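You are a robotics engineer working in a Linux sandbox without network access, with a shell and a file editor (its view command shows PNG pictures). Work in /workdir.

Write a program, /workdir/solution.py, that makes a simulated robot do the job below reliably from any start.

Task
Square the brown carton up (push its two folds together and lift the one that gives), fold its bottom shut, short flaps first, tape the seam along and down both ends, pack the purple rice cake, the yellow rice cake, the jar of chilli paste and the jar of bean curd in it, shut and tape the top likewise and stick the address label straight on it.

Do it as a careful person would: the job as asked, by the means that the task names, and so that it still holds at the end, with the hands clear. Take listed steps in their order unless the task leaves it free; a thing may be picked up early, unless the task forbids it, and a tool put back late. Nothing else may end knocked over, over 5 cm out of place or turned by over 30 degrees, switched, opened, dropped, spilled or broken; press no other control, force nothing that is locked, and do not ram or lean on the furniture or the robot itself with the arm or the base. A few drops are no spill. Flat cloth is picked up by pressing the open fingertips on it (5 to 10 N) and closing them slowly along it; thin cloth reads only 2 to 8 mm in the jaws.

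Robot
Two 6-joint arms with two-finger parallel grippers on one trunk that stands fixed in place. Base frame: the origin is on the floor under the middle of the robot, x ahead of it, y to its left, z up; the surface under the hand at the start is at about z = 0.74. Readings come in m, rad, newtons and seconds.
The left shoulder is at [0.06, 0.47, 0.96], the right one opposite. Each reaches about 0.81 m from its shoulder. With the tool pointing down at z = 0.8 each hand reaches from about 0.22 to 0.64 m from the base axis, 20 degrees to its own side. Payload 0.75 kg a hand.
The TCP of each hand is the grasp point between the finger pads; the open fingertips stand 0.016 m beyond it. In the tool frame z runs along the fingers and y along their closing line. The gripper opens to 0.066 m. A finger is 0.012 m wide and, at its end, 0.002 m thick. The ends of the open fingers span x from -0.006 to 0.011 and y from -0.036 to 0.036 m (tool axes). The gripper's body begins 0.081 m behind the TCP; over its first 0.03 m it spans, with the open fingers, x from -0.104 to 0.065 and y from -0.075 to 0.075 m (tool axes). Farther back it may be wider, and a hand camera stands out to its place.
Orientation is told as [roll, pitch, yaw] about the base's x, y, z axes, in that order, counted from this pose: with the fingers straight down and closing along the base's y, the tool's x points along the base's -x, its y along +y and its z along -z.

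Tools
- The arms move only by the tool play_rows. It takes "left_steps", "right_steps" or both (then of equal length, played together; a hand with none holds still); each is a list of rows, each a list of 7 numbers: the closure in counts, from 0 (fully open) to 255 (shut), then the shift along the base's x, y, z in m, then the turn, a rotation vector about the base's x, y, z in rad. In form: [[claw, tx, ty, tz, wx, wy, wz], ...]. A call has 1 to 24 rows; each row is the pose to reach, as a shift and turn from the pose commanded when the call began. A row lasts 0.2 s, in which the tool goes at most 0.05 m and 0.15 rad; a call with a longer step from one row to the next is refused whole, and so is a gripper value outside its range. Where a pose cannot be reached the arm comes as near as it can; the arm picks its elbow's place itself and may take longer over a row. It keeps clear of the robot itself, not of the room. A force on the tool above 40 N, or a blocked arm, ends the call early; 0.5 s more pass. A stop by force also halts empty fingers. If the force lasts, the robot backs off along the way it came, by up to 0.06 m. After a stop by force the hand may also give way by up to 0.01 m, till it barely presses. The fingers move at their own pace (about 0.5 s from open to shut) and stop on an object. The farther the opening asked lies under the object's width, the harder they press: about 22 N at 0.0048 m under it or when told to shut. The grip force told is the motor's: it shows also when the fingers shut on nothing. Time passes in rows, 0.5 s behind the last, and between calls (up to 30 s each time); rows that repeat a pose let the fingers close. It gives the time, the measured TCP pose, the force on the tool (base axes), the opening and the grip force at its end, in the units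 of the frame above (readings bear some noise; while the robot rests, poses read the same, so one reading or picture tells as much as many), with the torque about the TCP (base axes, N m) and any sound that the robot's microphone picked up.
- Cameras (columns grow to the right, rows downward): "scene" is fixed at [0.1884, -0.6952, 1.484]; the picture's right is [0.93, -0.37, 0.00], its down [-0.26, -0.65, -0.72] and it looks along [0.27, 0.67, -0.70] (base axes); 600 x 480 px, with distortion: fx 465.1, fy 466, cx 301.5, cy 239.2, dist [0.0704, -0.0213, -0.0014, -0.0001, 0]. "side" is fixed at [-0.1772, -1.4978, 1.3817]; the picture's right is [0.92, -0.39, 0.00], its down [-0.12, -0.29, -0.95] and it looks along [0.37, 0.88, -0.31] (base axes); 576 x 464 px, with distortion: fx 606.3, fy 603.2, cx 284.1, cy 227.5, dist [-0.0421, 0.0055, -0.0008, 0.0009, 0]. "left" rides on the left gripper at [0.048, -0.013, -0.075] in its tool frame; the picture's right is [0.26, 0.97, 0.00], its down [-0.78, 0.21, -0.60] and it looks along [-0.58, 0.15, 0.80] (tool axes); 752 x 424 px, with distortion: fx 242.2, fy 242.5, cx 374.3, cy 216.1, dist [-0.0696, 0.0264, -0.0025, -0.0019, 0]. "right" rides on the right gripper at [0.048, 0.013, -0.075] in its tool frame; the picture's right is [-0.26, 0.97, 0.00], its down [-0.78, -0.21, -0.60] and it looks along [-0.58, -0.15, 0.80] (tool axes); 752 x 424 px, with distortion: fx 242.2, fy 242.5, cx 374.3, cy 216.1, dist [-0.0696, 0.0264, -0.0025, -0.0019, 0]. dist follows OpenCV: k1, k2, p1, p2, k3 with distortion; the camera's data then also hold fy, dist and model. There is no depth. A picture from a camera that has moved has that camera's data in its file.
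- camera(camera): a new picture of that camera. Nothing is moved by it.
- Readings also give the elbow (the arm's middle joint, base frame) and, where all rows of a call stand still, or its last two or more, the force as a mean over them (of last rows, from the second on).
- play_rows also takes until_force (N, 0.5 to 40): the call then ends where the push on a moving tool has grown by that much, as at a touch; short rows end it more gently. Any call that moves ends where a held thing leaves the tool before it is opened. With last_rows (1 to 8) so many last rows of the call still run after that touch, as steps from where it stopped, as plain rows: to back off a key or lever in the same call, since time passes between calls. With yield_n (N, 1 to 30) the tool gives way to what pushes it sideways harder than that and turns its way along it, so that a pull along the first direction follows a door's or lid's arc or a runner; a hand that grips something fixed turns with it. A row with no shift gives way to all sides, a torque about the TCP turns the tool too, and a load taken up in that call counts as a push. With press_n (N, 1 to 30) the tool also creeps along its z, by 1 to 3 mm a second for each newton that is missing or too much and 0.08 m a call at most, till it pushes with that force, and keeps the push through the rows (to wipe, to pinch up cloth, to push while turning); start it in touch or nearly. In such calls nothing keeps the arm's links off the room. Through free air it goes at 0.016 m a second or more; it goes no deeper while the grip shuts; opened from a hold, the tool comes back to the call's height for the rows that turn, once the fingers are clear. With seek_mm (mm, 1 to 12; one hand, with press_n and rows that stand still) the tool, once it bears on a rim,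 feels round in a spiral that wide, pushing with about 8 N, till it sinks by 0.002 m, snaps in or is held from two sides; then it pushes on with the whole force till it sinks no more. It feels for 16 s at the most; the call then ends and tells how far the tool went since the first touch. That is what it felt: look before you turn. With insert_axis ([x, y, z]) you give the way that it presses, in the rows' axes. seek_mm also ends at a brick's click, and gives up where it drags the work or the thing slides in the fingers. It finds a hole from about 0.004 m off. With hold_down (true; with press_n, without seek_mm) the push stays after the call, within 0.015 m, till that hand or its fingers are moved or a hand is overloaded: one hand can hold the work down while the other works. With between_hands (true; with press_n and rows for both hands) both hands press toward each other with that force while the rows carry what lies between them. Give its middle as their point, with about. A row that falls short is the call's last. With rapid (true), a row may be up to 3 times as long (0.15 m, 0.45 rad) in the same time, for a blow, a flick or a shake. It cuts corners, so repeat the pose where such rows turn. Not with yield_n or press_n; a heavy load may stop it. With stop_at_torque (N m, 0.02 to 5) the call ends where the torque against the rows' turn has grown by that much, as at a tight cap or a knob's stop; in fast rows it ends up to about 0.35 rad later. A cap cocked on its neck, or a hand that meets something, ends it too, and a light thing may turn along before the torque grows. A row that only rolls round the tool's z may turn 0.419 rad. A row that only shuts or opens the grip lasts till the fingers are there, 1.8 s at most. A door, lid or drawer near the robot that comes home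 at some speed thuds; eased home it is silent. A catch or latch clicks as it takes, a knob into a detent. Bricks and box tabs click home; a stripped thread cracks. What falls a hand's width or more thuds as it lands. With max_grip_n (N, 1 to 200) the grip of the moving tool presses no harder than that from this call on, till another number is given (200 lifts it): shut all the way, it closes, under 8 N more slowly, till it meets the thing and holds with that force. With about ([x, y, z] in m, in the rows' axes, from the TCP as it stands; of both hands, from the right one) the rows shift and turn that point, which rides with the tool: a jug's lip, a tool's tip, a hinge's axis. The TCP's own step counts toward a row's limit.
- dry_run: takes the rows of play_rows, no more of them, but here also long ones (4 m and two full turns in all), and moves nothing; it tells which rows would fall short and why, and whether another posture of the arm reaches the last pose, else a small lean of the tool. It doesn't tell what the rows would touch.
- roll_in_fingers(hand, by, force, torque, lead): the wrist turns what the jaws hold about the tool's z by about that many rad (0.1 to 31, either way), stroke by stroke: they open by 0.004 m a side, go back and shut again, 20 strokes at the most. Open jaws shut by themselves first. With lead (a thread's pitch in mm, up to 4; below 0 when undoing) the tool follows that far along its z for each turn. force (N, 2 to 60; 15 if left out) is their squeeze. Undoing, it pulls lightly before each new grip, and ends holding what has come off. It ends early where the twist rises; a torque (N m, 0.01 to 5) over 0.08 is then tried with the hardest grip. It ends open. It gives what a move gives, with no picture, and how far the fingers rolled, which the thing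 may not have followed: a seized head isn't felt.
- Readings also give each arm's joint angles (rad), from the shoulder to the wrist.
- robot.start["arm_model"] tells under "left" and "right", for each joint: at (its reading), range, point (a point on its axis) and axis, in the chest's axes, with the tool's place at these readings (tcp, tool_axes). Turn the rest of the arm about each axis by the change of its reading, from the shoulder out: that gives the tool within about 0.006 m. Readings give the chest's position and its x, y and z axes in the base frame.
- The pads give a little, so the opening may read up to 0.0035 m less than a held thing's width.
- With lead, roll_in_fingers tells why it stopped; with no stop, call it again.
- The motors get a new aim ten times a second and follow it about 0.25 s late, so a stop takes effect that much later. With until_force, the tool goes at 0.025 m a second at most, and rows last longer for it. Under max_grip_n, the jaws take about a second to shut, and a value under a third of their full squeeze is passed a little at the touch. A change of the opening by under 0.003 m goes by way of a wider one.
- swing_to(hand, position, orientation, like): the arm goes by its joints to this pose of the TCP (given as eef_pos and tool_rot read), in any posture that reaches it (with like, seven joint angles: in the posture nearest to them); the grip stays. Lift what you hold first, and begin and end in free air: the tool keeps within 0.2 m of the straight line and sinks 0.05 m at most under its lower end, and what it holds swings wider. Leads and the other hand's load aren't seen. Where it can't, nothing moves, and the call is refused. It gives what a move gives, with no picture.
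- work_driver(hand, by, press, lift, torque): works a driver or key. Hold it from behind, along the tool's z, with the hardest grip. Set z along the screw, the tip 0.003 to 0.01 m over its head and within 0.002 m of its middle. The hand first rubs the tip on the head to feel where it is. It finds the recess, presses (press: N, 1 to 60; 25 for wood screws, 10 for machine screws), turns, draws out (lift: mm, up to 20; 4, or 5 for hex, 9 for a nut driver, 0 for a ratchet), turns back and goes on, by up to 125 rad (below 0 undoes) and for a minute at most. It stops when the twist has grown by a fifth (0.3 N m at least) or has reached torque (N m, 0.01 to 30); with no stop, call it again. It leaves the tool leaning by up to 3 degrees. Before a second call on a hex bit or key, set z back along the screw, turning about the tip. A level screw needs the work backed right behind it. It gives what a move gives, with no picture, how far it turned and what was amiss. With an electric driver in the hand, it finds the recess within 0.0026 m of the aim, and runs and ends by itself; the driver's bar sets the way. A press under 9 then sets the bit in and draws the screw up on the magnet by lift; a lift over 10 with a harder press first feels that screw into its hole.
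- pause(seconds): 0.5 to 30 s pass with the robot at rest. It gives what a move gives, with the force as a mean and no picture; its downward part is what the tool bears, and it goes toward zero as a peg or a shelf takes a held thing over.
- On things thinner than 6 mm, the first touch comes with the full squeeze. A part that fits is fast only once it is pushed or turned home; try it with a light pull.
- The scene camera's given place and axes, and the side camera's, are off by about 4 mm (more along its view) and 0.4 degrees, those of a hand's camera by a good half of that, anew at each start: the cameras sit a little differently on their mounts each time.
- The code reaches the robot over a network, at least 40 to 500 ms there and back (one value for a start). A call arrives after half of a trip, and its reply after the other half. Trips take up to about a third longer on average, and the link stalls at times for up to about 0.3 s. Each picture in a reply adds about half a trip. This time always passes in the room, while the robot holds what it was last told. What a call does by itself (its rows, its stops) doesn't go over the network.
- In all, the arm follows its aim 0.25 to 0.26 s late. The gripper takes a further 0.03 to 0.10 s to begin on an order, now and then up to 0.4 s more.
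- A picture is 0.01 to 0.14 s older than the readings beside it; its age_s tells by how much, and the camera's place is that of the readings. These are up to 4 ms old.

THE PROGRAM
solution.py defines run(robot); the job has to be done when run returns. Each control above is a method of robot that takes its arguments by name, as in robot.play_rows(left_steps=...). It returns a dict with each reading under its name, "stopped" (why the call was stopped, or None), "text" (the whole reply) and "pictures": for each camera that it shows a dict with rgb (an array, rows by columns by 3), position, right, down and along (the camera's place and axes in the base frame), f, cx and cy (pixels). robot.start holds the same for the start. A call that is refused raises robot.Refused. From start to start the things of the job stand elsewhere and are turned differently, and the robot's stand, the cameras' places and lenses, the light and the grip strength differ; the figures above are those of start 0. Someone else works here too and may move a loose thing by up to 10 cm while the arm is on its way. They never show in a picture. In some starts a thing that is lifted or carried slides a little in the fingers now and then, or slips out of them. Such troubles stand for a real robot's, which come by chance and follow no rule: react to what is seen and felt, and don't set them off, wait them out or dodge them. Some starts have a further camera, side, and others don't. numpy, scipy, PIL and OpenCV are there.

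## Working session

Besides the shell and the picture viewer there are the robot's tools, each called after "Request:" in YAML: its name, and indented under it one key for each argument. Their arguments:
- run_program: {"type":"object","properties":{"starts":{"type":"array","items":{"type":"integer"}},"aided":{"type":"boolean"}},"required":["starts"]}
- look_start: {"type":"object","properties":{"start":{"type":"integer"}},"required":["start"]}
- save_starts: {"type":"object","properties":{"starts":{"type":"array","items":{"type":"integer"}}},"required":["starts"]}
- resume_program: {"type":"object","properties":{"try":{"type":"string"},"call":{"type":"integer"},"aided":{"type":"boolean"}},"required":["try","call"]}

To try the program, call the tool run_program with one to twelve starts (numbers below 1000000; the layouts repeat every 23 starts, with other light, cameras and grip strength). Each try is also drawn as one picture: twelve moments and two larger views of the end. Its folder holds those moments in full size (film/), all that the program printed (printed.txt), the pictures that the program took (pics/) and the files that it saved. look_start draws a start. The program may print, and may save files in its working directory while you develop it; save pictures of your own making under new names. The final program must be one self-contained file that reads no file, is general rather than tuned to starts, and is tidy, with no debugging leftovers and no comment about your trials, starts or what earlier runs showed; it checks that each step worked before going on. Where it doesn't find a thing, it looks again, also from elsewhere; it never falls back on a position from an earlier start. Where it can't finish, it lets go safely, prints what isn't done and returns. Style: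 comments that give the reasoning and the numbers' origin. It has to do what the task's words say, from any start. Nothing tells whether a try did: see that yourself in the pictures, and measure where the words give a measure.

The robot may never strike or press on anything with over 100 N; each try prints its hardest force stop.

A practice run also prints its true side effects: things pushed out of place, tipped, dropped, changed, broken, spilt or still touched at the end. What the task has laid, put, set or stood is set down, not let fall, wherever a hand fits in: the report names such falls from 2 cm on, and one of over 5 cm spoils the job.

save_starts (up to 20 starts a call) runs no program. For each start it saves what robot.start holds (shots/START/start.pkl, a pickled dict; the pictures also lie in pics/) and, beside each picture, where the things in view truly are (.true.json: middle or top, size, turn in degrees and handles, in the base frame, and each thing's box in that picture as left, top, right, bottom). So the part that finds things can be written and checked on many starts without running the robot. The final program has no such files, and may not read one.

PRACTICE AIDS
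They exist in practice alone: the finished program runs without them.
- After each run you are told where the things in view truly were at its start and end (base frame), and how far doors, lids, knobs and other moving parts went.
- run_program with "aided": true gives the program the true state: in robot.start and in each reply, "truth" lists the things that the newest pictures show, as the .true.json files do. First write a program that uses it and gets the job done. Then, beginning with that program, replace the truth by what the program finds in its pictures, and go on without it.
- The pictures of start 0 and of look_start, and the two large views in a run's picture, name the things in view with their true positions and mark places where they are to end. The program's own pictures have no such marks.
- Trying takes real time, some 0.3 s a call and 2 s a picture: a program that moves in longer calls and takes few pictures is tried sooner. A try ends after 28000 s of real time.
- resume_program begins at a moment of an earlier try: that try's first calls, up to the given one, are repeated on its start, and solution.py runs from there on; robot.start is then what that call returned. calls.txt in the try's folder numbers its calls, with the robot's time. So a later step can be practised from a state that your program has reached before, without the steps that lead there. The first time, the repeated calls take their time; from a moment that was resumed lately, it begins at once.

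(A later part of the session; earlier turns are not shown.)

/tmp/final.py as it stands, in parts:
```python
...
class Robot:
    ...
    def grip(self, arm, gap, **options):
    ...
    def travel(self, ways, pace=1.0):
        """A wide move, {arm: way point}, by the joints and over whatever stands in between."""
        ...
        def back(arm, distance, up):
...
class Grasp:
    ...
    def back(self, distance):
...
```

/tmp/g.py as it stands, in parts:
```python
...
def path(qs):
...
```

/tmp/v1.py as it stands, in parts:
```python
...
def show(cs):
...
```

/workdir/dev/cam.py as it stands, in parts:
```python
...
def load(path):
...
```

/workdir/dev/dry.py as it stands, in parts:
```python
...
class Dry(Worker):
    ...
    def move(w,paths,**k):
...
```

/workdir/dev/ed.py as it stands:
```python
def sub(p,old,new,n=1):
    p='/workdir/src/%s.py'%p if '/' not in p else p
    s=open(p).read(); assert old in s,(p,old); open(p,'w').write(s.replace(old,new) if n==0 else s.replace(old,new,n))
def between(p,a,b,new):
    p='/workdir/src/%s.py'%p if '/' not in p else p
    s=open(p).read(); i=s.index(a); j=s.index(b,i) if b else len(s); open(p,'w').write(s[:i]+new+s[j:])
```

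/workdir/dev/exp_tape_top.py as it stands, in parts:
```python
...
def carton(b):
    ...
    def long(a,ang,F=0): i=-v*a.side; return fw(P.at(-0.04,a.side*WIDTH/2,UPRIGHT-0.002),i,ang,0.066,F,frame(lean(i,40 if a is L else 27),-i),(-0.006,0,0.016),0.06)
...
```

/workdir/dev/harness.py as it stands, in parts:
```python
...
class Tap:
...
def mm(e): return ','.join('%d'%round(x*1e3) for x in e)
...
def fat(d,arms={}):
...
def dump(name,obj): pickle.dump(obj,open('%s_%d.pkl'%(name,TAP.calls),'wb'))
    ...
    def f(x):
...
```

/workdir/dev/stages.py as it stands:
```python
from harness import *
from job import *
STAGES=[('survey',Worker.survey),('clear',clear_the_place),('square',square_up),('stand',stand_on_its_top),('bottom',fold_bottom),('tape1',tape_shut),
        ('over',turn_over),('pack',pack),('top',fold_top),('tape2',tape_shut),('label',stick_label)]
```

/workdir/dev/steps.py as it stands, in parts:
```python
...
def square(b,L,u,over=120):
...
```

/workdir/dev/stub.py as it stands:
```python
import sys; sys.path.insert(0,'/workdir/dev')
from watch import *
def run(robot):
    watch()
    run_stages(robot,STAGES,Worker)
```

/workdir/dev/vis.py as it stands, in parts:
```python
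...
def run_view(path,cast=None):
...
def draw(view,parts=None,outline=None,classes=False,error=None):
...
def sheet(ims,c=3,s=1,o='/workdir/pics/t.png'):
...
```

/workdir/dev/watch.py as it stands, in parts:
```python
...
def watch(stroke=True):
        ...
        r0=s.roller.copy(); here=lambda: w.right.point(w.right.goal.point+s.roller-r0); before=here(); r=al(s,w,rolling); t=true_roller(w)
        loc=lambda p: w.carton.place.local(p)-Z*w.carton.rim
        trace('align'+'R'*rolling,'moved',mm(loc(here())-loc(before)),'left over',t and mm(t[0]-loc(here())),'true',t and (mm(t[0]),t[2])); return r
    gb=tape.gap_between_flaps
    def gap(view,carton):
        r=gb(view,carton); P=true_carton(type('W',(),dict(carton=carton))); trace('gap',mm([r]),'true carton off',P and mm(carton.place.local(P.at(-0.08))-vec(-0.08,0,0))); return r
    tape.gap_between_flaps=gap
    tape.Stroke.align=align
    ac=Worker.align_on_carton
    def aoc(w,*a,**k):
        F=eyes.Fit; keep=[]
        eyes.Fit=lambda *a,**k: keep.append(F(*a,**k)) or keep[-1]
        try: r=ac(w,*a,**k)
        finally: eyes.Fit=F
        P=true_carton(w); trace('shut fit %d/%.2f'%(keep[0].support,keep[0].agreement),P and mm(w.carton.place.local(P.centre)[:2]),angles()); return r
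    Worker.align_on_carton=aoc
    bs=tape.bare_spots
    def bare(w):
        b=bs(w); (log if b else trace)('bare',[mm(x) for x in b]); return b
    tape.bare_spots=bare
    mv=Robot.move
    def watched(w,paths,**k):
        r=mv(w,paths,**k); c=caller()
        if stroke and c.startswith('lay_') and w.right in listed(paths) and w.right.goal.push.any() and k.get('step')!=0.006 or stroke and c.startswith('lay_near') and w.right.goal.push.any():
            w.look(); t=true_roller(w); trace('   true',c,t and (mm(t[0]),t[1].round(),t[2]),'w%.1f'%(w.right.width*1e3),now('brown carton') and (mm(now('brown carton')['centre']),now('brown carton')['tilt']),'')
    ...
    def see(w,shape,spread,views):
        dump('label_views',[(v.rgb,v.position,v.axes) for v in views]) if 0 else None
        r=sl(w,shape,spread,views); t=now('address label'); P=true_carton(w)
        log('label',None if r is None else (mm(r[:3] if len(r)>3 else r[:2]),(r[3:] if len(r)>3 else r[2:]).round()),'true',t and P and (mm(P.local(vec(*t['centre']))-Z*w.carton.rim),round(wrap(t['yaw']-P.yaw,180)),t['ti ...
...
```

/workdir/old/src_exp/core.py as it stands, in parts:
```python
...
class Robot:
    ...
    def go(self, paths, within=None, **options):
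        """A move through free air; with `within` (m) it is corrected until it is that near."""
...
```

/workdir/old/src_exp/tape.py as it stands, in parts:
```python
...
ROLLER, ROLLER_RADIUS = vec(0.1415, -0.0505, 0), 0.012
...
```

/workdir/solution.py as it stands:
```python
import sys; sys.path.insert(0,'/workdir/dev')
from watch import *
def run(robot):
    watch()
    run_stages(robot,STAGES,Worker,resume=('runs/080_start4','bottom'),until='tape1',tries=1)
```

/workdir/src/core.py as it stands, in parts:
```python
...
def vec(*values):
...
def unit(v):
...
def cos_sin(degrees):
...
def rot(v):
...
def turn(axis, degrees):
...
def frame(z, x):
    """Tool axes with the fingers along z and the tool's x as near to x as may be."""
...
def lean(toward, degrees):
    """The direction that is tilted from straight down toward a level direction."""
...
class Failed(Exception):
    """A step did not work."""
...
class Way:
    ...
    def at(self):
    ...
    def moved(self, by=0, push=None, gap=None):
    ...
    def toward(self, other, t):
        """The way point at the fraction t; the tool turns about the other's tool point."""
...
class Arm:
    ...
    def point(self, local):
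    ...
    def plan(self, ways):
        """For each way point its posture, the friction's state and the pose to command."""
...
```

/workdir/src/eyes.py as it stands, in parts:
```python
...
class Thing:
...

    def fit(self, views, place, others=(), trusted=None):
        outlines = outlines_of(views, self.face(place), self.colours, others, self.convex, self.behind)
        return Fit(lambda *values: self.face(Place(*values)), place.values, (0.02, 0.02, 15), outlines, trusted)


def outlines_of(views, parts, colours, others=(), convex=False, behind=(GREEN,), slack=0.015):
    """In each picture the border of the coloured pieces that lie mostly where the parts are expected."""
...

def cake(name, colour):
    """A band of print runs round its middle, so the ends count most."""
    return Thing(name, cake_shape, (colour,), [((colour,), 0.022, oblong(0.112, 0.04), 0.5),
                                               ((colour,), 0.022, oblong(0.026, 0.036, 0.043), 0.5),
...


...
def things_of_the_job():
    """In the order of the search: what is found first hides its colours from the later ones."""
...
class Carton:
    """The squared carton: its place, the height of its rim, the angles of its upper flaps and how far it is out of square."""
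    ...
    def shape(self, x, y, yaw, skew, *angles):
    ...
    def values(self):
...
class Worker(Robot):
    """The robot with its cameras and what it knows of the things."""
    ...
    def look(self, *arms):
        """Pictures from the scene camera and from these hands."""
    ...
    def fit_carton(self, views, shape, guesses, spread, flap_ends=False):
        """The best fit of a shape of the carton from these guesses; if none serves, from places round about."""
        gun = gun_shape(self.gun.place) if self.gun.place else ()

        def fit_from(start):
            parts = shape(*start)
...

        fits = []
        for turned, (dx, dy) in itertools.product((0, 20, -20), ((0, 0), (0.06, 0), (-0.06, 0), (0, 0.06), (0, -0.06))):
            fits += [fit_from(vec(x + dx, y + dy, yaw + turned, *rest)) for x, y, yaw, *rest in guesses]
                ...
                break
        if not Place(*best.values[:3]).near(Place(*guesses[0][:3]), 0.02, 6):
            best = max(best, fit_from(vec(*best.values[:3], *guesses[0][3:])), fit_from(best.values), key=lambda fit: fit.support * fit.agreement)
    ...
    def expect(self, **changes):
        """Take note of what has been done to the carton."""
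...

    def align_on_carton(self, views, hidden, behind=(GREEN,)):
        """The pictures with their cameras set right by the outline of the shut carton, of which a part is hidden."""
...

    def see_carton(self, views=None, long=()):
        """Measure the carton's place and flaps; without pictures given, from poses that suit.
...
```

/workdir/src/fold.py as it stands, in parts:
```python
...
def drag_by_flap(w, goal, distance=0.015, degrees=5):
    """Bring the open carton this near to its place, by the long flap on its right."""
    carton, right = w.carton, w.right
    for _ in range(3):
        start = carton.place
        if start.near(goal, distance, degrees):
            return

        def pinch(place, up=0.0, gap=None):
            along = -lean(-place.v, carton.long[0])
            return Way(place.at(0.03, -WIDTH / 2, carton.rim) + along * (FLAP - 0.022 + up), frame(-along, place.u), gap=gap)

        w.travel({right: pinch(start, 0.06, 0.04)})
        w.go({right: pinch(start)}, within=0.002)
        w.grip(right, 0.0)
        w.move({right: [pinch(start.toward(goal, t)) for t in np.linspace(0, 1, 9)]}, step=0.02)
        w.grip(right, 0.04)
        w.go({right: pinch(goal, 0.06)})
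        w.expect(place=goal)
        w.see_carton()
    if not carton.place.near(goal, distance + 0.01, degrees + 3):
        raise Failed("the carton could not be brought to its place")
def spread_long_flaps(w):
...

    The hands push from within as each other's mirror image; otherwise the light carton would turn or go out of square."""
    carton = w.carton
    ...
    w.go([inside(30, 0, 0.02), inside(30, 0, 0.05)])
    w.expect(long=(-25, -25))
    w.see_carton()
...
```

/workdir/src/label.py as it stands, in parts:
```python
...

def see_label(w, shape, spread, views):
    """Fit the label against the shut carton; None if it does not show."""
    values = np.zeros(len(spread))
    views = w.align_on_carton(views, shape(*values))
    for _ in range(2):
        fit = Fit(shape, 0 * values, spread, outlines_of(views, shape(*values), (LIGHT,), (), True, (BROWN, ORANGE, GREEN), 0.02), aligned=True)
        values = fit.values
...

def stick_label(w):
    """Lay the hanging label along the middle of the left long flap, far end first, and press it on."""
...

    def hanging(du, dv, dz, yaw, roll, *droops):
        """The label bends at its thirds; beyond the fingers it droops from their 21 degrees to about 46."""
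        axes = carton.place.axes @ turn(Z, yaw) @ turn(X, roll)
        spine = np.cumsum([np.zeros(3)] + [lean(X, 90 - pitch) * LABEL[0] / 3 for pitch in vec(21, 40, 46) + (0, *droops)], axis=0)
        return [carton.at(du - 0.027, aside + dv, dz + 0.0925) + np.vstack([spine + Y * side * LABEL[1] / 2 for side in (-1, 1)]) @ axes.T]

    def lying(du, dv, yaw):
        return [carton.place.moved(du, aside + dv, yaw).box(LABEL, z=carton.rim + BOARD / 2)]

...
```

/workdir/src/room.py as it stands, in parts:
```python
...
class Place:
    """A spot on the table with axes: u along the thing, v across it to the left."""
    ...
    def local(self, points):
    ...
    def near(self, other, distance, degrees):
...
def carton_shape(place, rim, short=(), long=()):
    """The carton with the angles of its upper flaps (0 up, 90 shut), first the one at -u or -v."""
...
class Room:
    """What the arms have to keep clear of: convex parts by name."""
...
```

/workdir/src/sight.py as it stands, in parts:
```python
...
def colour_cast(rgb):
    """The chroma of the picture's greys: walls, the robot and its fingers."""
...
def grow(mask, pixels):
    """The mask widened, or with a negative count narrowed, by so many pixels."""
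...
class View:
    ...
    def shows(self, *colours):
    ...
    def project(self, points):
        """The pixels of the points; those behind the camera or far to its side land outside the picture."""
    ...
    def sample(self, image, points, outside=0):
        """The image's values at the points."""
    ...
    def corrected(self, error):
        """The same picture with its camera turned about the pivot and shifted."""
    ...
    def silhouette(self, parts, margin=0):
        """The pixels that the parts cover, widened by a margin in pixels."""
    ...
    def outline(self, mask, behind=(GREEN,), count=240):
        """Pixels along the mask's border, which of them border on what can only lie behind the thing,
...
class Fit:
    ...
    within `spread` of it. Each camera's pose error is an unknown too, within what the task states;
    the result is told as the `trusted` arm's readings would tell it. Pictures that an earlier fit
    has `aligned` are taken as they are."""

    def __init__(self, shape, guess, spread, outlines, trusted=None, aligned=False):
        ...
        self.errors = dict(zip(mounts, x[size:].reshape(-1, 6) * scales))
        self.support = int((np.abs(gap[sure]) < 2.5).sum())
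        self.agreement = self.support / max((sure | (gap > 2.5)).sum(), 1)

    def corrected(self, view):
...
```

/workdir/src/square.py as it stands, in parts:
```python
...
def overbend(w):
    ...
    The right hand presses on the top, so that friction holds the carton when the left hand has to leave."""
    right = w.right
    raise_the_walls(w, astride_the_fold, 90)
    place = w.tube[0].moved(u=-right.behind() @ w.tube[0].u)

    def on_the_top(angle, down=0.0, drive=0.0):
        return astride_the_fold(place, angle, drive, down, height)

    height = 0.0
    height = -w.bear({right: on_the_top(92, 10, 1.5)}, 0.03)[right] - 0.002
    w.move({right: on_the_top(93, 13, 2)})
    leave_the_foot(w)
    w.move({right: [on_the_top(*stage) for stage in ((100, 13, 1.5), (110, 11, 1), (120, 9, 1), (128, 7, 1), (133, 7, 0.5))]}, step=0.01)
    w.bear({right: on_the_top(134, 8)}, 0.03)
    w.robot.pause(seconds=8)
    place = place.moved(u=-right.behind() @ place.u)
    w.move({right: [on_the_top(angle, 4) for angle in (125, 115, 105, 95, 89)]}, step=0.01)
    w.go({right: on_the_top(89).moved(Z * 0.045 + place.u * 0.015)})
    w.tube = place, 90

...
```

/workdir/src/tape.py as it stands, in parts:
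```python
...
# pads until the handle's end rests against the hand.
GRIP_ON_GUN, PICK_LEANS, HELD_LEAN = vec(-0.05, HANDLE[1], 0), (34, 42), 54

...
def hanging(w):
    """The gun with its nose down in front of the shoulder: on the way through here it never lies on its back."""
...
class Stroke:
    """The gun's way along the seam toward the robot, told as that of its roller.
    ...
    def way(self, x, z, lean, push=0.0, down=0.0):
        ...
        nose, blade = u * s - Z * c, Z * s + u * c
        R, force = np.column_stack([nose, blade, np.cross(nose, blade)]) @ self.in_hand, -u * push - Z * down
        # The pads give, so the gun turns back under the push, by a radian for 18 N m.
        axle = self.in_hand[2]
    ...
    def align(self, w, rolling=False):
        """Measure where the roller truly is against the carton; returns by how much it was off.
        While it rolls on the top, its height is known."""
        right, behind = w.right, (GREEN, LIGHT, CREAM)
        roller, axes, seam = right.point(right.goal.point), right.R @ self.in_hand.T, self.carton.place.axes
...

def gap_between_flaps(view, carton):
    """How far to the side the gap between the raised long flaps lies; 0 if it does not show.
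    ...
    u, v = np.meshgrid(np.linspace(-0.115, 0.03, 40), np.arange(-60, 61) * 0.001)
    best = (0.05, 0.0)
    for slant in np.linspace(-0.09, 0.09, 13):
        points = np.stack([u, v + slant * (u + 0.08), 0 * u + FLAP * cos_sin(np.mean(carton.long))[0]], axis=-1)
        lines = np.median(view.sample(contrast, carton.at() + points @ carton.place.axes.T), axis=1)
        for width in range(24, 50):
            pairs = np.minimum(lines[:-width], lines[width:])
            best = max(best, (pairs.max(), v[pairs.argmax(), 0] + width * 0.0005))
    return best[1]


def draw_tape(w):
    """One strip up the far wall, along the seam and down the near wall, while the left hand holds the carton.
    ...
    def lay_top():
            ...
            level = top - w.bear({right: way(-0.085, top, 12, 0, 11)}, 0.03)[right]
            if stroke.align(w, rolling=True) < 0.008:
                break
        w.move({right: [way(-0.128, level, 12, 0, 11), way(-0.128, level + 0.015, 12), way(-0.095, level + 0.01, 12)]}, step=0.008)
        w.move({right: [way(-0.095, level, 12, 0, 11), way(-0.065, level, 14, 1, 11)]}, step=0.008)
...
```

```bash
cd /workdir; cp dev/stub.py solution.py; cat > dev/abench.py <<'E'
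#!/usr/bin/env python3
"""abench.py GLOB [-d]: Stroke.align offline against the truth"""
import sys,glob; sys.path[:0]=['/workdir/dev']
from stages import *; import tape, vis
def one(f,draw=False):
    d=pickle.load(open(f,'rb'))
    if d['gun'] is None or d['true'] is None: return
    views=[fat(v) for v in d['views']]
    w=Worker.__new__(Worker); w.room=Room(); w.carton=d['carton']; w.look=lambda *a: views
    w.right=Arm.__new__(Arm); w.right.p,w.right.R=d['p'],d['R']; w.right.goal=Way(d['p'],d['R'],d['point']); w.left=views[1].mount; w.arms=(w.left,w.right)
    s=Stroke(w.carton); s.in_hand=d['in_hand']; r0=s.roller.copy(); fits=[]
    F=Fit.__init__
    def keep(fit,shape,guess,spread,outlines,*a,**k): F(fit,shape,guess,spread,outlines,*a,**k); fits.append((fit,outlines))
    Fit.__init__=keep
    try: s.align(w,d['rolling'])
    except Failed: print(f,'FAILED'); return
    finally: Fit.__init__=F
    P=Place(*d['true']); c,G=d['gun']; true=P.local(c+G@ROLLER); est=w.carton.place.local(w.right.point(d['point']+s.roller-r0))
    def ang(G,P): return np.degrees(np.arcsin((G[:,2]@P.axes)[[0,2]]))
    A=ang(G,P); B=ang(w.right.R@s.in_hand.T,w.carton.place)
    print(f.split('/')[-2][:3],f.split('/')[-2][9:],f.split('_')[-1][:-4],'R' if d['rolling'] else ' ','left over %-12s'%mm(true-est),'true v %3d'%(true[1]*1e3),'yaw,roll true',A.round(1),'left',(A-B).round(1),*['%d/%.2f'%(f.support,f.agreement) for f,_ in fits])
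    ims=[]
    if draw:
        for k in (0,1):
            fc=[x for x in fits if len(x[0].values)!=6][-1]; fg=fits[-1]
            im=vis.draw(views[k]); 
            for (fit,outs),v in ((fc,fc[0].corrected(views[k])),(fg,fg[0].corrected(fc[0].corrected(views[k])))):
                m=v.silhouette(fit.parts); im[m&~grow(m,-1)]=(0,255,255)
                for o in outs:
                    if o[0].mount is views[k].mount or o[0].mount==views[k].mount:
                        for (x,y),su in zip(*o[1:3]): im[int(y),int(x)]=(255,0,255) if su else (0,0,255)
            ims.append(im)
    return true-est,A-B,ims
if __name__=='__main__':
    fs=sorted(glob.glob('/workdir/runs/%s.pkl'%sys.argv[1])); R=[r for r in (one(f,'-d' in sys.argv) for f in fs if 'align' in f) if r]
    E=np.array([np.r_[r[0]*1e3,r[1]] for r in R]); print('mean',E.mean(0).round(1),'sd',E.std(0).round(1),'max',np.abs(E).max(0).round(1))
    if '-d' in sys.argv: vis.sheet([i for r in R for i in r[2]],2,1)
E
python3 dev/abench.py '08[12]*/align*'; python3 dev/abench.py '081*/align_2[46]*' -d
```

```text
081 22 249   left over 0,12,-4      true v   0 yaw,roll true [-0.9 -0.9] left [-2.  -0.8] 188/0.76 173/0.73 173/0.73
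081 22 252   left over 2,15,-5      true v  13 yaw,roll true [-1.6 -1. ] left [-1.4 -0.7] 190/0.82 150/0.66 150/0.66
081 22 269 R left over 2,15,-8      true v  16 yaw,roll true [-2.7  0.1] left [-3.2  0.6] 156/0.68 137/0.62 137/0.62
082 4 250   left over 8,-1,-4      true v  -1 yaw,roll true [-1.1  3. ] left [-0.9  3.2] 176/0.69 213/0.76 213/0.76
082 4 266 R left over 13,-1,-4     true v  -5 yaw,roll true [-1.2  3.9] left [-1.3  3.9] 167/0.68 173/0.78 173/0.78
mean [ 4.9  7.8 -5.  -1.8  1.2] sd [4.7 7.6 1.5 0.8 2. ] max [12.6 15.2  7.8  3.2  3.9]
081 22 249   left over 0,12,-4      true v   0 yaw,roll true [-0.9 -0.9] left [-2.  -0.8] 188/0.76 173/0.73 173/0.73
081 22 269 R left over 2,15,-8      true v  16 yaw,roll true [-2.7  0.1] left [-3.2  0.6] 156/0.68 137/0.62 137/0.62
mean [ 1.  13.3 -5.9 -2.6 -0.1] sd [1.1 1.7 1.8 0.6 0.7] max [ 2.1 15.   7.8  3.2  0.8]
(960, 1504, 3)
```

View /workdir/pics/t.png

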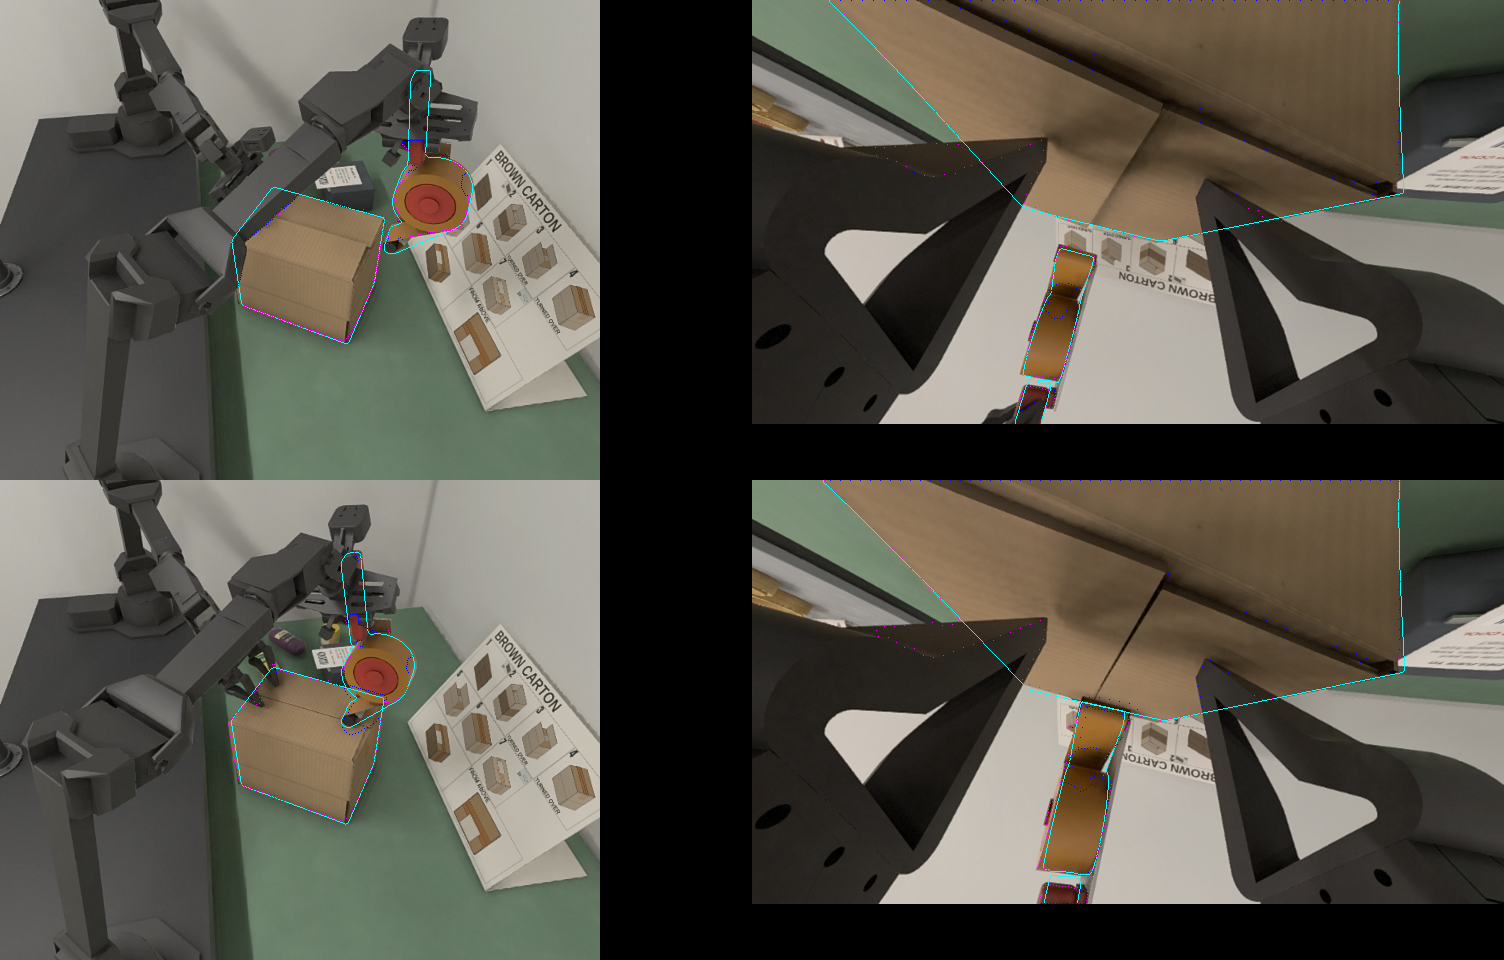

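```bash
cd /workdir; cp -r src old/src_080; python3 - <<'E'
import sys; sys.path.insert(0,'dev')
from ed import *
between('eyes','''    def align_on_carton(''','''    def see_carton(''','''    def fit_on_carton(self, views, shape, spread, colours, behind, convex=False):
        """Fit a thing together with the shut carton, whose outline and seam show how the cameras are off.

        shape(place, *values) gives the thing for a place of the carton. Returns the values, or None if it doesn't show."""
        height = self.carton.rim + BOARD / 2

        def both(x, y, yaw, *values):
            place = Place(x, y, yaw)
            return [place.box((LENGTH, WIDTH / 2, 0.001), v=WIDTH / 4, z=height - 0.001), *carton_shape(place, height), *shape(place, *values)]

        guess, seams = vec(*self.carton.place.values, *np.zeros(len(spread))), []
        parts = both(*guess)
        for _ in range(2):
            carton = [(*outline[:3], lambda parts: parts[1:2]) for outline in outlines_of(views, parts[1:2], (BROWN, ORANGE), parts[2:], behind=behind)]
            thing = [(*outline[:3], lambda parts: parts[2:]) for outline in
                     outlines_of(views, parts[2:], colours, parts[1:2] if ORANGE in colours else (), convex, behind + (BROWN, ORANGE) * convex, 0.04)]
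            fit = Fit(both, guess, (0.008, 0.008, 3, *spread), carton + thing + seams)
            parts, place = fit.parts, Place(*fit.values[:3])
            seams = [(view, pixels, np.ones(len(pixels), bool), lambda parts: parts[:1])
                     for view in views[1:] for pixels in [seam_in(fit.corrected(view), place, height)]]
        if fit.support < 120 or sum(outline[2].sum() for outline in thing) < 40:
            return None
        self.expect(place=place)
        return fit.values[3:]

''')
sub('eyes','''def cake(name''','''def contrast_along(view, place, height, reach, slant):
    """The contrast on lines along a carton, 0.001 m apart and up to `reach` to either side; and the lines' points."""
    contrast = cv2.GaussianBlur(np.hypot(*np.gradient(view.light)), (0, 0), 1.5)
    u, v = np.meshgrid(np.linspace(-0.115, 0.045, 60), np.arange(-reach, reach + 0.0005, 0.001))
    points = place.centre + np.stack([u, v + slant * (u + 0.08), 0 * u + height], axis=-1) @ place.axes.T
    return np.median(view.sample(contrast, points), axis=1), points


def seam_in(view, place, height):
    """Pixels along the line where the long flaps meet; none if it doesn't stand out."""
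    lines, points = max((contrast_along(view, place, height, 0.012, slant) for slant in np.linspace(-0.06, 0.06, 13)),
                        key=lambda found: found[0].max())
    return view.project(points[lines.argmax()])[:None if lines.max() > 2.5 * np.median(lines) else 0]


def cake(name''')
between('tape','''        right, behind = w.right''','''def gap_between''','''        right = w.right
        roller, axes, seam = right.point(right.goal.point), right.R @ self.in_hand.T, self.carton.place.axes
        if rolling:
            roller[2] = self.carton.at(z=ROLLER_RADIUS + 0.001)[2]

        def gun(_, *error):
            return [roller + seam @ error[:3] + (points - ROLLER) @ (seam @ rot(error[3:]) @ seam.T @ axes).T for points in GUN[:4]]

        error = w.fit_on_carton(w.look(w.left), gun, (0.015, 0.02, 0.002 if rolling else 0.015) + (0.06,) * 3, (RED, ORANGE), (GREEN, LIGHT, CREAM))
        if error is None:
            raise Failed("the gun does not show")
        shift = error[:3] * (1, 1, not rolling)
        self.roller = self.roller + seam @ shift @ right.R
        self.in_hand = self.in_hand @ right.R.T @ seam @ rot(-error[3:] * (1, 0, 1)) @ seam.T @ right.R
        return np.linalg.norm(shift * (0.5, 1, 1))


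''')
sub('/workdir/dev/abench.py','''            fc=[x for x in fits if len(x[0].values)!=6][-1]; fg=fits[-1]
''','''            fg=fits[-1]
''')
sub('/workdir/dev/abench.py','''((fc,fc[0].corrected(views[k])),(fg,fg[0].corrected(fc[0].corrected(views[k]))))''','''((fg,fg[0].corrected(views[k])),)''')
E
python3 dev/abench.py '08[12]*/align*'; python3 dev/abench.py '08*/align_26*' -d >/dev/null
```

```text
081 22 249   left over 1,3,-1       true v   0 yaw,roll true [-0.9 -0.9] left [-0.7  0.2] 380/0.79 444/0.83
081 22 252   left over 3,1,0        true v  13 yaw,roll true [-1.6 -1. ] left [0.3 0.6] 375/0.82 436/0.84
081 22 269 R left over 1,0,-8       true v  16 yaw,roll true [-2.7  0.1] left [-1.7 -0.4] 330/0.76 392/0.79
082 4 250   left over 1,3,-2       true v  -1 yaw,roll true [-1.1  3. ] left [ 3.6 -0.1] 434/0.81 492/0.82
082 4 266 R left over 4,0,-4       true v  -5 yaw,roll true [-1.2  3.9] left [3.7 0.5] 350/0.75 397/0.76
mean [ 2.1  1.6 -2.8  1.   0.2] sd [1.4 1.5 2.8 2.2 0.4] max [4.5 3.4 7.8 3.7 0.6]
```

View /workdir/pics/t.png

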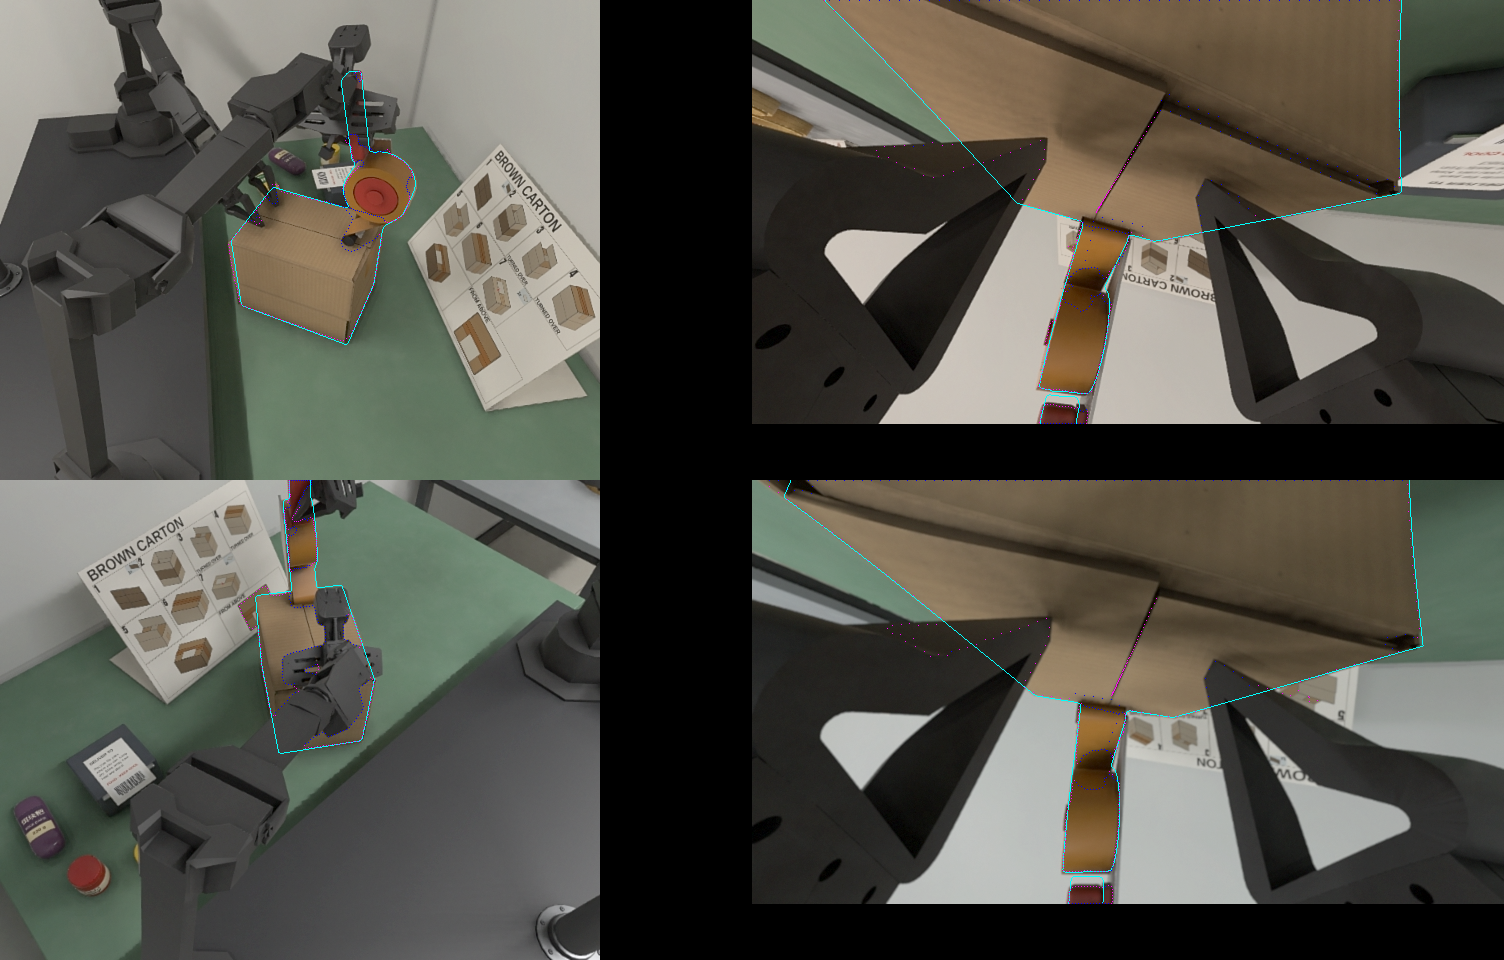

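```bash
cd /workdir; python3 - <<'E'
import sys; sys.path.insert(0,'dev')
from ed import *
between('eyes','''    def fit_on_carton(''','''    def see_carton(''','''    def fit_on_carton(self, views, shape, spread, outline, behind=(GREEN,), seam_views=()):
        """Fit a thing together with the shut carton, whose outline and seam show how the cameras are off.

        shape(place, *values) gives the thing's parts for a place of the carton, and outline(parts, carton's parts)
        its outlines. Returns the values, or None if the thing doesn't show."""
        height = self.carton.rim + BOARD / 2

        def both(x, y, yaw, *values):
            place = Place(x, y, yaw)
            return [place.box((LENGTH, WIDTH / 2, 0.001), v=WIDTH / 4, z=height - 0.001), *carton_shape(place, height), *shape(place, *values)]

        def chosen(outlines, which):
            return [(*outline[:3], lambda parts: parts[which]) for outline in outlines]

        guess, seams = vec(*self.carton.place.values, *np.zeros(len(spread))), []
        parts = both(*guess)
        for _ in range(2):
            carton = chosen(outlines_of(views, parts[1:2], (BROWN, ORANGE), parts[2:], behind=behind), slice(1, 2))
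            thing = chosen(outline(parts[2:], parts[1:2]), slice(2, None))
            fit = Fit(both, guess, (0.008, 0.008, 3, *spread), thing + carton + seams)
            parts, place = fit.parts, Place(*fit.values[:3])
            seams = chosen([seam_in(view, fit.corrected(view), place, height) for view in seam_views], slice(1))
        if fit.support < 120 or fit.agreeing[:sum(len(outline[1]) for outline in thing)].sum() < 40:
            return None
        self.expect(place=place)
        return fit.values[3:]

''')
between('eyes','''def seam_in(''','''def cake(name''','''def seam_in(view, aligned, place, height):
    """The line where the long flaps meet, as an outline; it is empty if the line doesn't stand out."""
    lines, points = max((contrast_along(aligned, place, height, 0.012, slant) for slant in np.linspace(-0.06, 0.06, 13)),
                        key=lambda found: found[0].max())
    pixels = aligned.project(points[lines.argmax()])[:None if lines.max() > 2.5 * np.median(lines) else 0]
    return view, pixels, np.ones(len(pixels), bool)


''')
sub('sight','''        self.support = int((np.abs(gap[sure]) < 2.5).sum())
''','''        self.agreeing = sure & (np.abs(gap) < 2.5)
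        self.support = int(self.agreeing.sum())
''')
between('tape','''        right = w.right
        roller, axes''','''def gap_between''','''        right, views, behind = w.right, w.look(w.left), (GREEN, LIGHT, CREAM)
        roller, axes, seam = right.point(right.goal.point), right.R @ self.in_hand.T, self.carton.place.axes
        if rolling:
            roller[2] = self.carton.at(z=ROLLER_RADIUS + 0.001)[2]

        def gun(_, *error):
            return [roller + seam @ error[:3] + (points - ROLLER) @ (rot(seam @ error[3:]) @ axes).T for points in GUN[:4]]

        error = w.fit_on_carton(views, gun, (0.015, 0.02, 0.002 if rolling else 0.015) + (0.06,) * 3,
                                lambda parts, box: outlines_of(views, parts, (RED, ORANGE), box, behind=behind, slack=0.04), behind, views[1:])
        if error is None:
            raise Failed("the gun does not show")
        shift = error[:3] * (1, 1, not rolling)
        self.roller = self.roller + seam @ shift @ right.R
        self.in_hand = self.in_hand @ rot(-error[3] * seam[:, 0] @ right.R)
        return np.linalg.norm(shift * (0.5, 1, 1))


''')
between('tape','''    contrast = cv2.GaussianBlur(np.hypot''','''def draw_tape''','''    best = (0.05, 0.0)
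    for slant in np.linspace(-0.09, 0.09, 13):
        lines, _ = contrast_along(view, carton.place, carton.rim + FLAP * cos_sin(np.mean(carton.long))[0], 0.06, slant)
        for width in range(24, 50):
            pairs = np.minimum(lines[:-width], lines[width:])
            best = max(best, (pairs.max(), (pairs.argmax() + width / 2) * 0.001 - 0.06))
    return best[1]


''')
sub('eyes','np.linspace(-0.115, 0.045, 60)','np.linspace(-0.115, 0.035, 60)')
sub('tape','''        R, force = np.column_stack([nose, blade, np.cross(nose, blade)]) @ self.in_hand, -u * push - Z * down
''','''        # It is tipped sideways a little, so that the push keeps its handle against the hand.
        R, force = turn(u, TIP) @ np.column_stack([nose, blade, np.cross(nose, blade)]) @ self.in_hand, -u * push - Z * down
''')
sub('tape','''            if stroke.align(w, rolling=True) < 0.008:
                break
        w.move({right: [way(-0.128,''','''            off = stroke.align(w, rolling=True)
            w.go({right: right.goal.moved(Z * 0.012, push=Z * 0)})
            if off < 0.008:
                break
        w.go({right: way(-0.09, level + 0.01, 12)})
        w.move({right: [way(-0.09, level, 12, 0, 11), way(-0.128,''')
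# label
between('label','''def see_label(''','''def stick_label''','''def see_label(w, shape, spread, views):
    """Fit the label against the shut carton; None if it does not show."""
    return w.fit_on_carton(views, shape, spread, lambda parts, _: outlines_of(views, parts, (LIGHT,), (), True, (BROWN, ORANGE, GREEN), 0.02))


''')
sub('label','def hanging(du,','def hanging(place, du,')
sub('label','axes = carton.place.axes @ turn(Z, yaw)','axes = place.axes @ turn(Z, yaw)')
sub('label','[carton.at(du - 0.027, aside + dv, dz + 0.0925)','[place.at(du - 0.027, aside + dv, carton.rim + dz + 0.0925)')
sub('label','def lying(du,','def lying(place, du,')
sub('label','[carton.place.moved(du, aside + dv, yaw)','[place.moved(du, aside + dv, yaw)')
between('/workdir/dev/watch.py','''    ac=Worker.align_on_carton''','''    bs=tape.bare_spots''','')
sub('/workdir/dev/watch.py','''        dump('label_views',[(v.rgb,v.position,v.axes) for v in views]) if 0 else None
''','')
E
python3 - <<'E'
import sys; sys.path[:0]=['/workdir/src']
from core import *
u=X
for tip in (2,-2):
    c,s=cos_sin(12); nose,blade=u*s-Z*c,Z*s+u*c
    G=turn(u,tip)@np.column_stack([nose,blade,np.cross(nose,blade)]); print(tip,np.degrees(np.arcsin(G[2,2])),G[:,0])
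E
grep -n "align_on_carton\|aligned" /workdir/src/*.py /workdir/dev/dry.py | cut -c1-150
```

```text
2 -2.0000000000000004 [ 0.20791169  0.03413686 -0.97755174]
-2 2.0000000000000004 [ 0.20791169 -0.03413686 -0.97755174]
/workdir/src/eyes.py:103:def seam_in(view, aligned, place, height):
/workdir/src/eyes.py:105:    lines, points = max((contrast_along(aligned, place, height, 0.012, slant) for slant in np.linspace(-0.06, 0.06, 13)),
/workdir/src/eyes.py:107:    pixels = aligned.project(points[lines.argmax()])[:None if lines.max() > 2.5 * np.median(lines) else 0]
/workdir/src/eyes.py:226:            aligned = [fit.corrected(view) for view in views]
/workdir/src/eyes.py:231:            missing = [thing.name for thing in self.things.values() if thing is not self.flat and not self.find(thing, aligne
/workdir/src/eyes.py:233:                green = blobs(grow(np.any([view.sample(view.shows(GREEN), GRID, False) for view in aligned], axis=0), -2), 10
/workdir/src/sight.py:139:    has `aligned` are taken as they are."""
/workdir/src/sight.py:141:    def __init__(self, shape, guess, spread, outlines, trusted=None, aligned=False):
/workdir/src/sight.py:145:                             else [0.005] * 6 for mount in mounts], (-1, 6)) * (0.02 if aligned else 1)
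```

```bash
cd /workdir; python3 - <<'E'
import sys; sys.path.insert(0,'dev')
from ed import *
sub('tape','''GRIP_ON_GUN, PICK_LEANS''','''GRIP_ON_GUN, PICK_LEANS''')
sub('tape','turn(u, TIP)','turn(u, 1.5)')
sub('sight',''' Pictures that an earlier fit
    has `aligned` are taken as they are."""''','''"""''')
sub('sight',', trusted=None, aligned=False):',', trusted=None):')
sub('sight',' * (0.02 if aligned else 1)','')
between('eyes','''        fits = []
        for turned''','''        if not Place(*best.values[:3]).near''','''        # Wherever it has got to, it stands where no picture shows the table.
        votes = sum(view.sample(view.shows(BROWN) * 1 - view.shows(GREEN) * 2, GRID + Z * 0.06) for view in views)
        depth = cv2.GaussianBlur(np.maximum(votes, 0).astype(np.float32), (0, 0), 0.06 / CELL)
        seen = GRID.reshape(-1, 3)[depth.argmax(), :2] - guesses[0][:2]
        fits = []
        for (dx, dy), turned in [((0, 0), 0)] + [(seen, turned) for turned in (0, 20, -20, 40, -40, 60, -60, 80, -80)]:
            fits += [fit_from(vec(x + dx, y + dy, yaw + turned, *rest)) for x, y, yaw, *rest in guesses]
            best = max(fits, key=lambda fit: fit.support * fit.agreement)
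            if best.support > 60 and best.agreement > 0.72:
                break
''')
sub('eyes','if none serves, from places round about.','if none serves, from wherever card shows.')
between('fold','''    carton, right = w.carton, w.right
    for _ in range(3):
        start = carton.place''','''        w.grip(right, 0.04)''','''    carton, right = w.carton, w.right
    for _ in range(3):
        start = carton.place
        if start.near(goal, distance, degrees) and abs(carton.skew) < 7:
            return

        def pinch(place, up=0.0, gap=None):
            along = -lean(-place.v, carton.long[0])
            return Way(place.at(0.03, -WIDTH / 2, carton.rim) + along * (FLAP - 0.022 + up), frame(-along, place.u), gap=gap)

        # The table's friction keeps the other wall some 0.02 m behind, so the hand goes on by that and comes back.
        behind = start.toward(goal, 0.5).u @ (goal.at(v=WIDTH / 2) - start.at(np.radians(carton.skew) * WIDTH / 2, WIDTH / 2))
        beyond = goal.moved(u=np.clip(3 * behind, -0.02, 0.02))
        start = start.moved(u=-np.radians(carton.skew) * WIDTH / 2)
        w.travel({right: pinch(start, 0.06, 0.04)})
        w.go({right: pinch(start)}, within=0.002)
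        w.grip(right, 0.0)
        w.move({right: [pinch(start.toward(beyond, t)) for t in np.linspace(0, 1, 9)] + [pinch(goal)]}, step=0.02)
''')
sub('fold','''        w.expect(place=goal)
        w.see_carton()
    if not''','''        w.expect(place=goal, skew=0.0)
        w.see_carton()
    if not''')
between('fold','''    The hands push from within''','''    w.expect(long=(-25''','''    The hands push from within as each other's mirror image, the left with its fingers well apart;
    otherwise the light carton would turn or go out of square."""
    carton = w.carton
    drag_by_flap(w, w.plan.packing)
    u, v = carton.place.u, carton.place.v

    def inside(angle, force=0.0, up=0.0):
        """Without an angle each hand stands just within its flap."""
        return {arm: Way(carton.at(-0.04, arm.side * (WIDTH / 2 - 0.006), up - BOARD) + (Z * c + out * s) * 0.068,
                         frame(lean(unit(u / 2 - out), 9), turn(Z, roll) @ -out), FINGERTIP, (out * c - Z * s) * force, gap)
                for arm, roll, gap, flap in zip(w.arms, (0, -30), (0.06, 0.0), carton.long[::-1])
                for out, (c, s) in [(v * arm.side, cos_sin(-10 - max(flap, -10) if angle is None else angle))]}

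    w.travel(inside(None, 0, 0.045))
    w.go(inside(None), within=0.003)
    w.move([inside(angle, 2) for angle in (10, 25, 40, 60)], step=0.01, hold=10)
    w.go([inside(30, 0, 0.02), inside(30, 0, 0.05)])
''')
E
cat > /tmp/g.py <<'E'
import sys,glob,time; sys.path[:0]=['/workdir/dev']
from stages import *; import vis,cam
fs=sorted(glob.glob('/workdir/runs/080_start20/pics/*.png'),key=lambda f:int(os.path.basename(f).split('_')[0]))
views=[vis.run_view(f,colour_cast(cam.load([g for g in fs if g.endswith(f.split('_')[-1])][0])['rgb'])) for f in fs[-6:-3]]
w=Worker.__new__(Worker); w.room=Room(); w.gun=things_of_the_job()[1]; w.carton=Carton(Place(.402,-.03,-27.8),UPSIDE_DOWN); w.carton.long=(-25,-25); w.carton.skew=7
t=time.time(); w.see_carton(views); print(w.carton.values,time.time()-t)
E
python3 /tmp/g.py; cat dev/dryall.sh; grep -n "align_on\|see_label\|Stroke" dev/dry.py
```

```text
#!/bin/bash
cd /workdir; (python3 dev/dry.py 0 1 2 3 4 5 6 7 8 9 10 > /tmp/d1.txt 2>&1 &  python3 dev/dry.py 11 12 13 14 15 16 17 18 19 20 21 22 > /tmp/d2.txt 2>&1; wait); cat /tmp/d1.txt /tmp/d2.txt | cut -c1-${1:-420}
65:tape.Stroke.align=lambda s,w,rolling=0:0
74:label.see_label=lambda w,shape,spread,views: np.zeros(len(spread))Traceback (most recent call last):
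  File "/tmp/g.py", line 6, in <module>
    t=time.time(); w.see_carton(views); print(w.carton.values,time.time()-t)
                   ~~~~~~~~~~~~^^^^^^^
  File "/workdir/src/eyes.py", line 328, in see_carton
    fit = self.fit_carton(views, carton.shape, [carton.values], (0.02, 0.02, 5, 3, *np.where(carton.values[4:] > 80, 0.1, 8)), min(carton.long) < 80)
  File "/workdir/src/eyes.py", line 281, in fit_carton
    raise Failed("the carton does not look as it should")
core.Failed: the carton does not look as it should
```

```bash
cd /workdir; cat >> /tmp/g.py <<'E'
E
sed -i 's/^t=time.time.*//' /tmp/g.py; cat >> /tmp/g.py <<'E'
F=Fit.__init__
def keep(fit,shape,guess,*a,**k): F(fit,shape,guess,*a,**k); print(np.round(guess[:3],3),fit.values.round(2),fit.support,round(fit.agreement,2))
Fit.__init__=keep
print(fs[-6:-3]); t=time.time()
try: w.see_carton(views)
except Failed: pass
print(w.carton.values,time.time()-t); vis.sheet([vis.draw(v) for v in views],3,0.7)
E
python3 /tmp/g.py
```

```text
['/workdir/runs/080_start20/pics/243_scene.png', '/workdir/runs/080_start20/pics/244_left.png', '/workdir/runs/080_start20/pics/245_right.png']
[  0.402  -0.03  -27.8  ] [  0.38  -0.01 -24.44   7.65  -1.55  -8.84 -29.59 -22.87] 115 0.17
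[  0.238  -0.2   -27.8  ] [  0.25  -0.21 -19.92   7.85   0.     0.   -25.   -26.18] 34 0.19
[ 0.238 -0.2   -7.8  ] [  0.26  -0.19  -4.9    7.62   0.    -4.33 -25.   -16.75] 38 0.22
[  0.238  -0.2   -47.8  ] [  0.26  -0.19 -40.95   4.5   17.54   0.   -25.   -16.48] 35 0.22
[ 0.238 -0.2   12.2  ] [  0.24  -0.2   17.54   5.77   0.     2.09 -25.   -19.57] 23 0.15
[  0.238  -0.2   -67.8  ] [  0.24  -0.2  -63.34   6.24   6.44   0.   -25.   -25.36] 27 0.18
[ 0.238 -0.2   32.2  ] [  0.25  -0.19  36.78   8.13   0.     4.48 -25.   -16.26] 34 0.21
[  0.238  -0.2   -87.8  ] [  0.25  -0.2  -89.48   6.43   2.29   0.   -25.   -22.07] 24 0.17
[ 0.238 -0.2   52.2  ] [  0.25  -0.16  56.64   5.49   0.    25.36  -8.64 -14.08] 30 0.16
[   0.238   -0.2   -107.8  ] [   0.26   -0.19 -107.2     5.53   14.85    0.    -24.46  -23.1 ] 32 0.18
[  0.384  -0.011 -24.438] [  0.38  -0.01 -22.15   5.64  -2.21   0.08 -28.38 -28.34] 112 0.16
[  0.384  -0.011 -24.438] [  0.38  -0.01 -21.7    7.29  -6.57 -12.13 -29.01 -23.25] 112 0.17
[  0.402  -0.03  -27.8     7.      0.      0.    -25.    -25.   ] 5.233893156051636
(336, 1578, 3)
```

```bash
cd /workdir; python3 - <<'E'
import sys; sys.path.insert(0,'dev')
from ed import *
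sub('eyes','np.maximum(votes, 0).astype(np.float32)','np.maximum(votes, 0).astype(np.float32) ** 5')
E
python3 /tmp/g.py
```

```text
['/workdir/runs/080_start20/pics/243_scene.png', '/workdir/runs/080_start20/pics/244_left.png', '/workdir/runs/080_start20/pics/245_right.png']
[  0.402  -0.03  -27.8  ] [  0.38  -0.01 -24.44   7.65  -1.55  -8.84 -29.59 -22.87] 115 0.17
[  0.43   0.   -27.8 ] [  0.39   0.   -24.78  14.2    3.72 -10.96 -24.01 -22.91] 114 0.16
[ 0.43  0.   -7.8 ] [  0.39   0.02  -4.6   10.31   4.2    1.5  -37.58 -11.8 ] 189 0.26
[  0.43   0.   -47.8 ] [  0.39   0.   -47.32  11.21   1.31  -4.97 -18.35 -39.04] 108 0.15
[ 0.43  0.   12.2 ] [  0.37   0.01   6.68   3.76   3.26 -19.4  -27.13 -19.35] 247 0.35
[  0.43   0.   -67.8 ] [  0.38   0.   -73.16   7.97   2.39  -4.66 -13.95 -35.15] 243 0.35
[ 0.43  0.   32.2 ] [  0.4    0.    31.41   3.1    5.08 -16.32 -20.84 -27.12] 108 0.14
[  0.43   0.   -87.8 ] [  0.37  -0.   -83.85   0.26   0.97  -0.6  -11.01 -36.38] 318 0.49
[ 0.43  0.   52.2 ] [  0.41  -0.01  51.95  -0.74  -3.01  -5.91 -40.63 -29.94] 85 0.12
[   0.43    0.   -107.8 ] [   0.39   -0.01 -107.36   -1.19   -8.98    1.72  -15.28  -26.14] 126 0.18
[  0.368  -0.003 -83.847] [  0.35  -0.   -84.14   0.25  -0.69  -3.47 -21.74 -14.27] 394 0.68
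[  0.368  -0.003 -83.847] [  0.34  -0.   -83.96   0.42  -0.01  -4.21 -18.14 -27.79] 366 0.63
[  0.349  -0.004 -84.139   0.249  -0.686  -3.47  -21.737 -14.267] 8.893088579177856
(336, 1578, 3)
```

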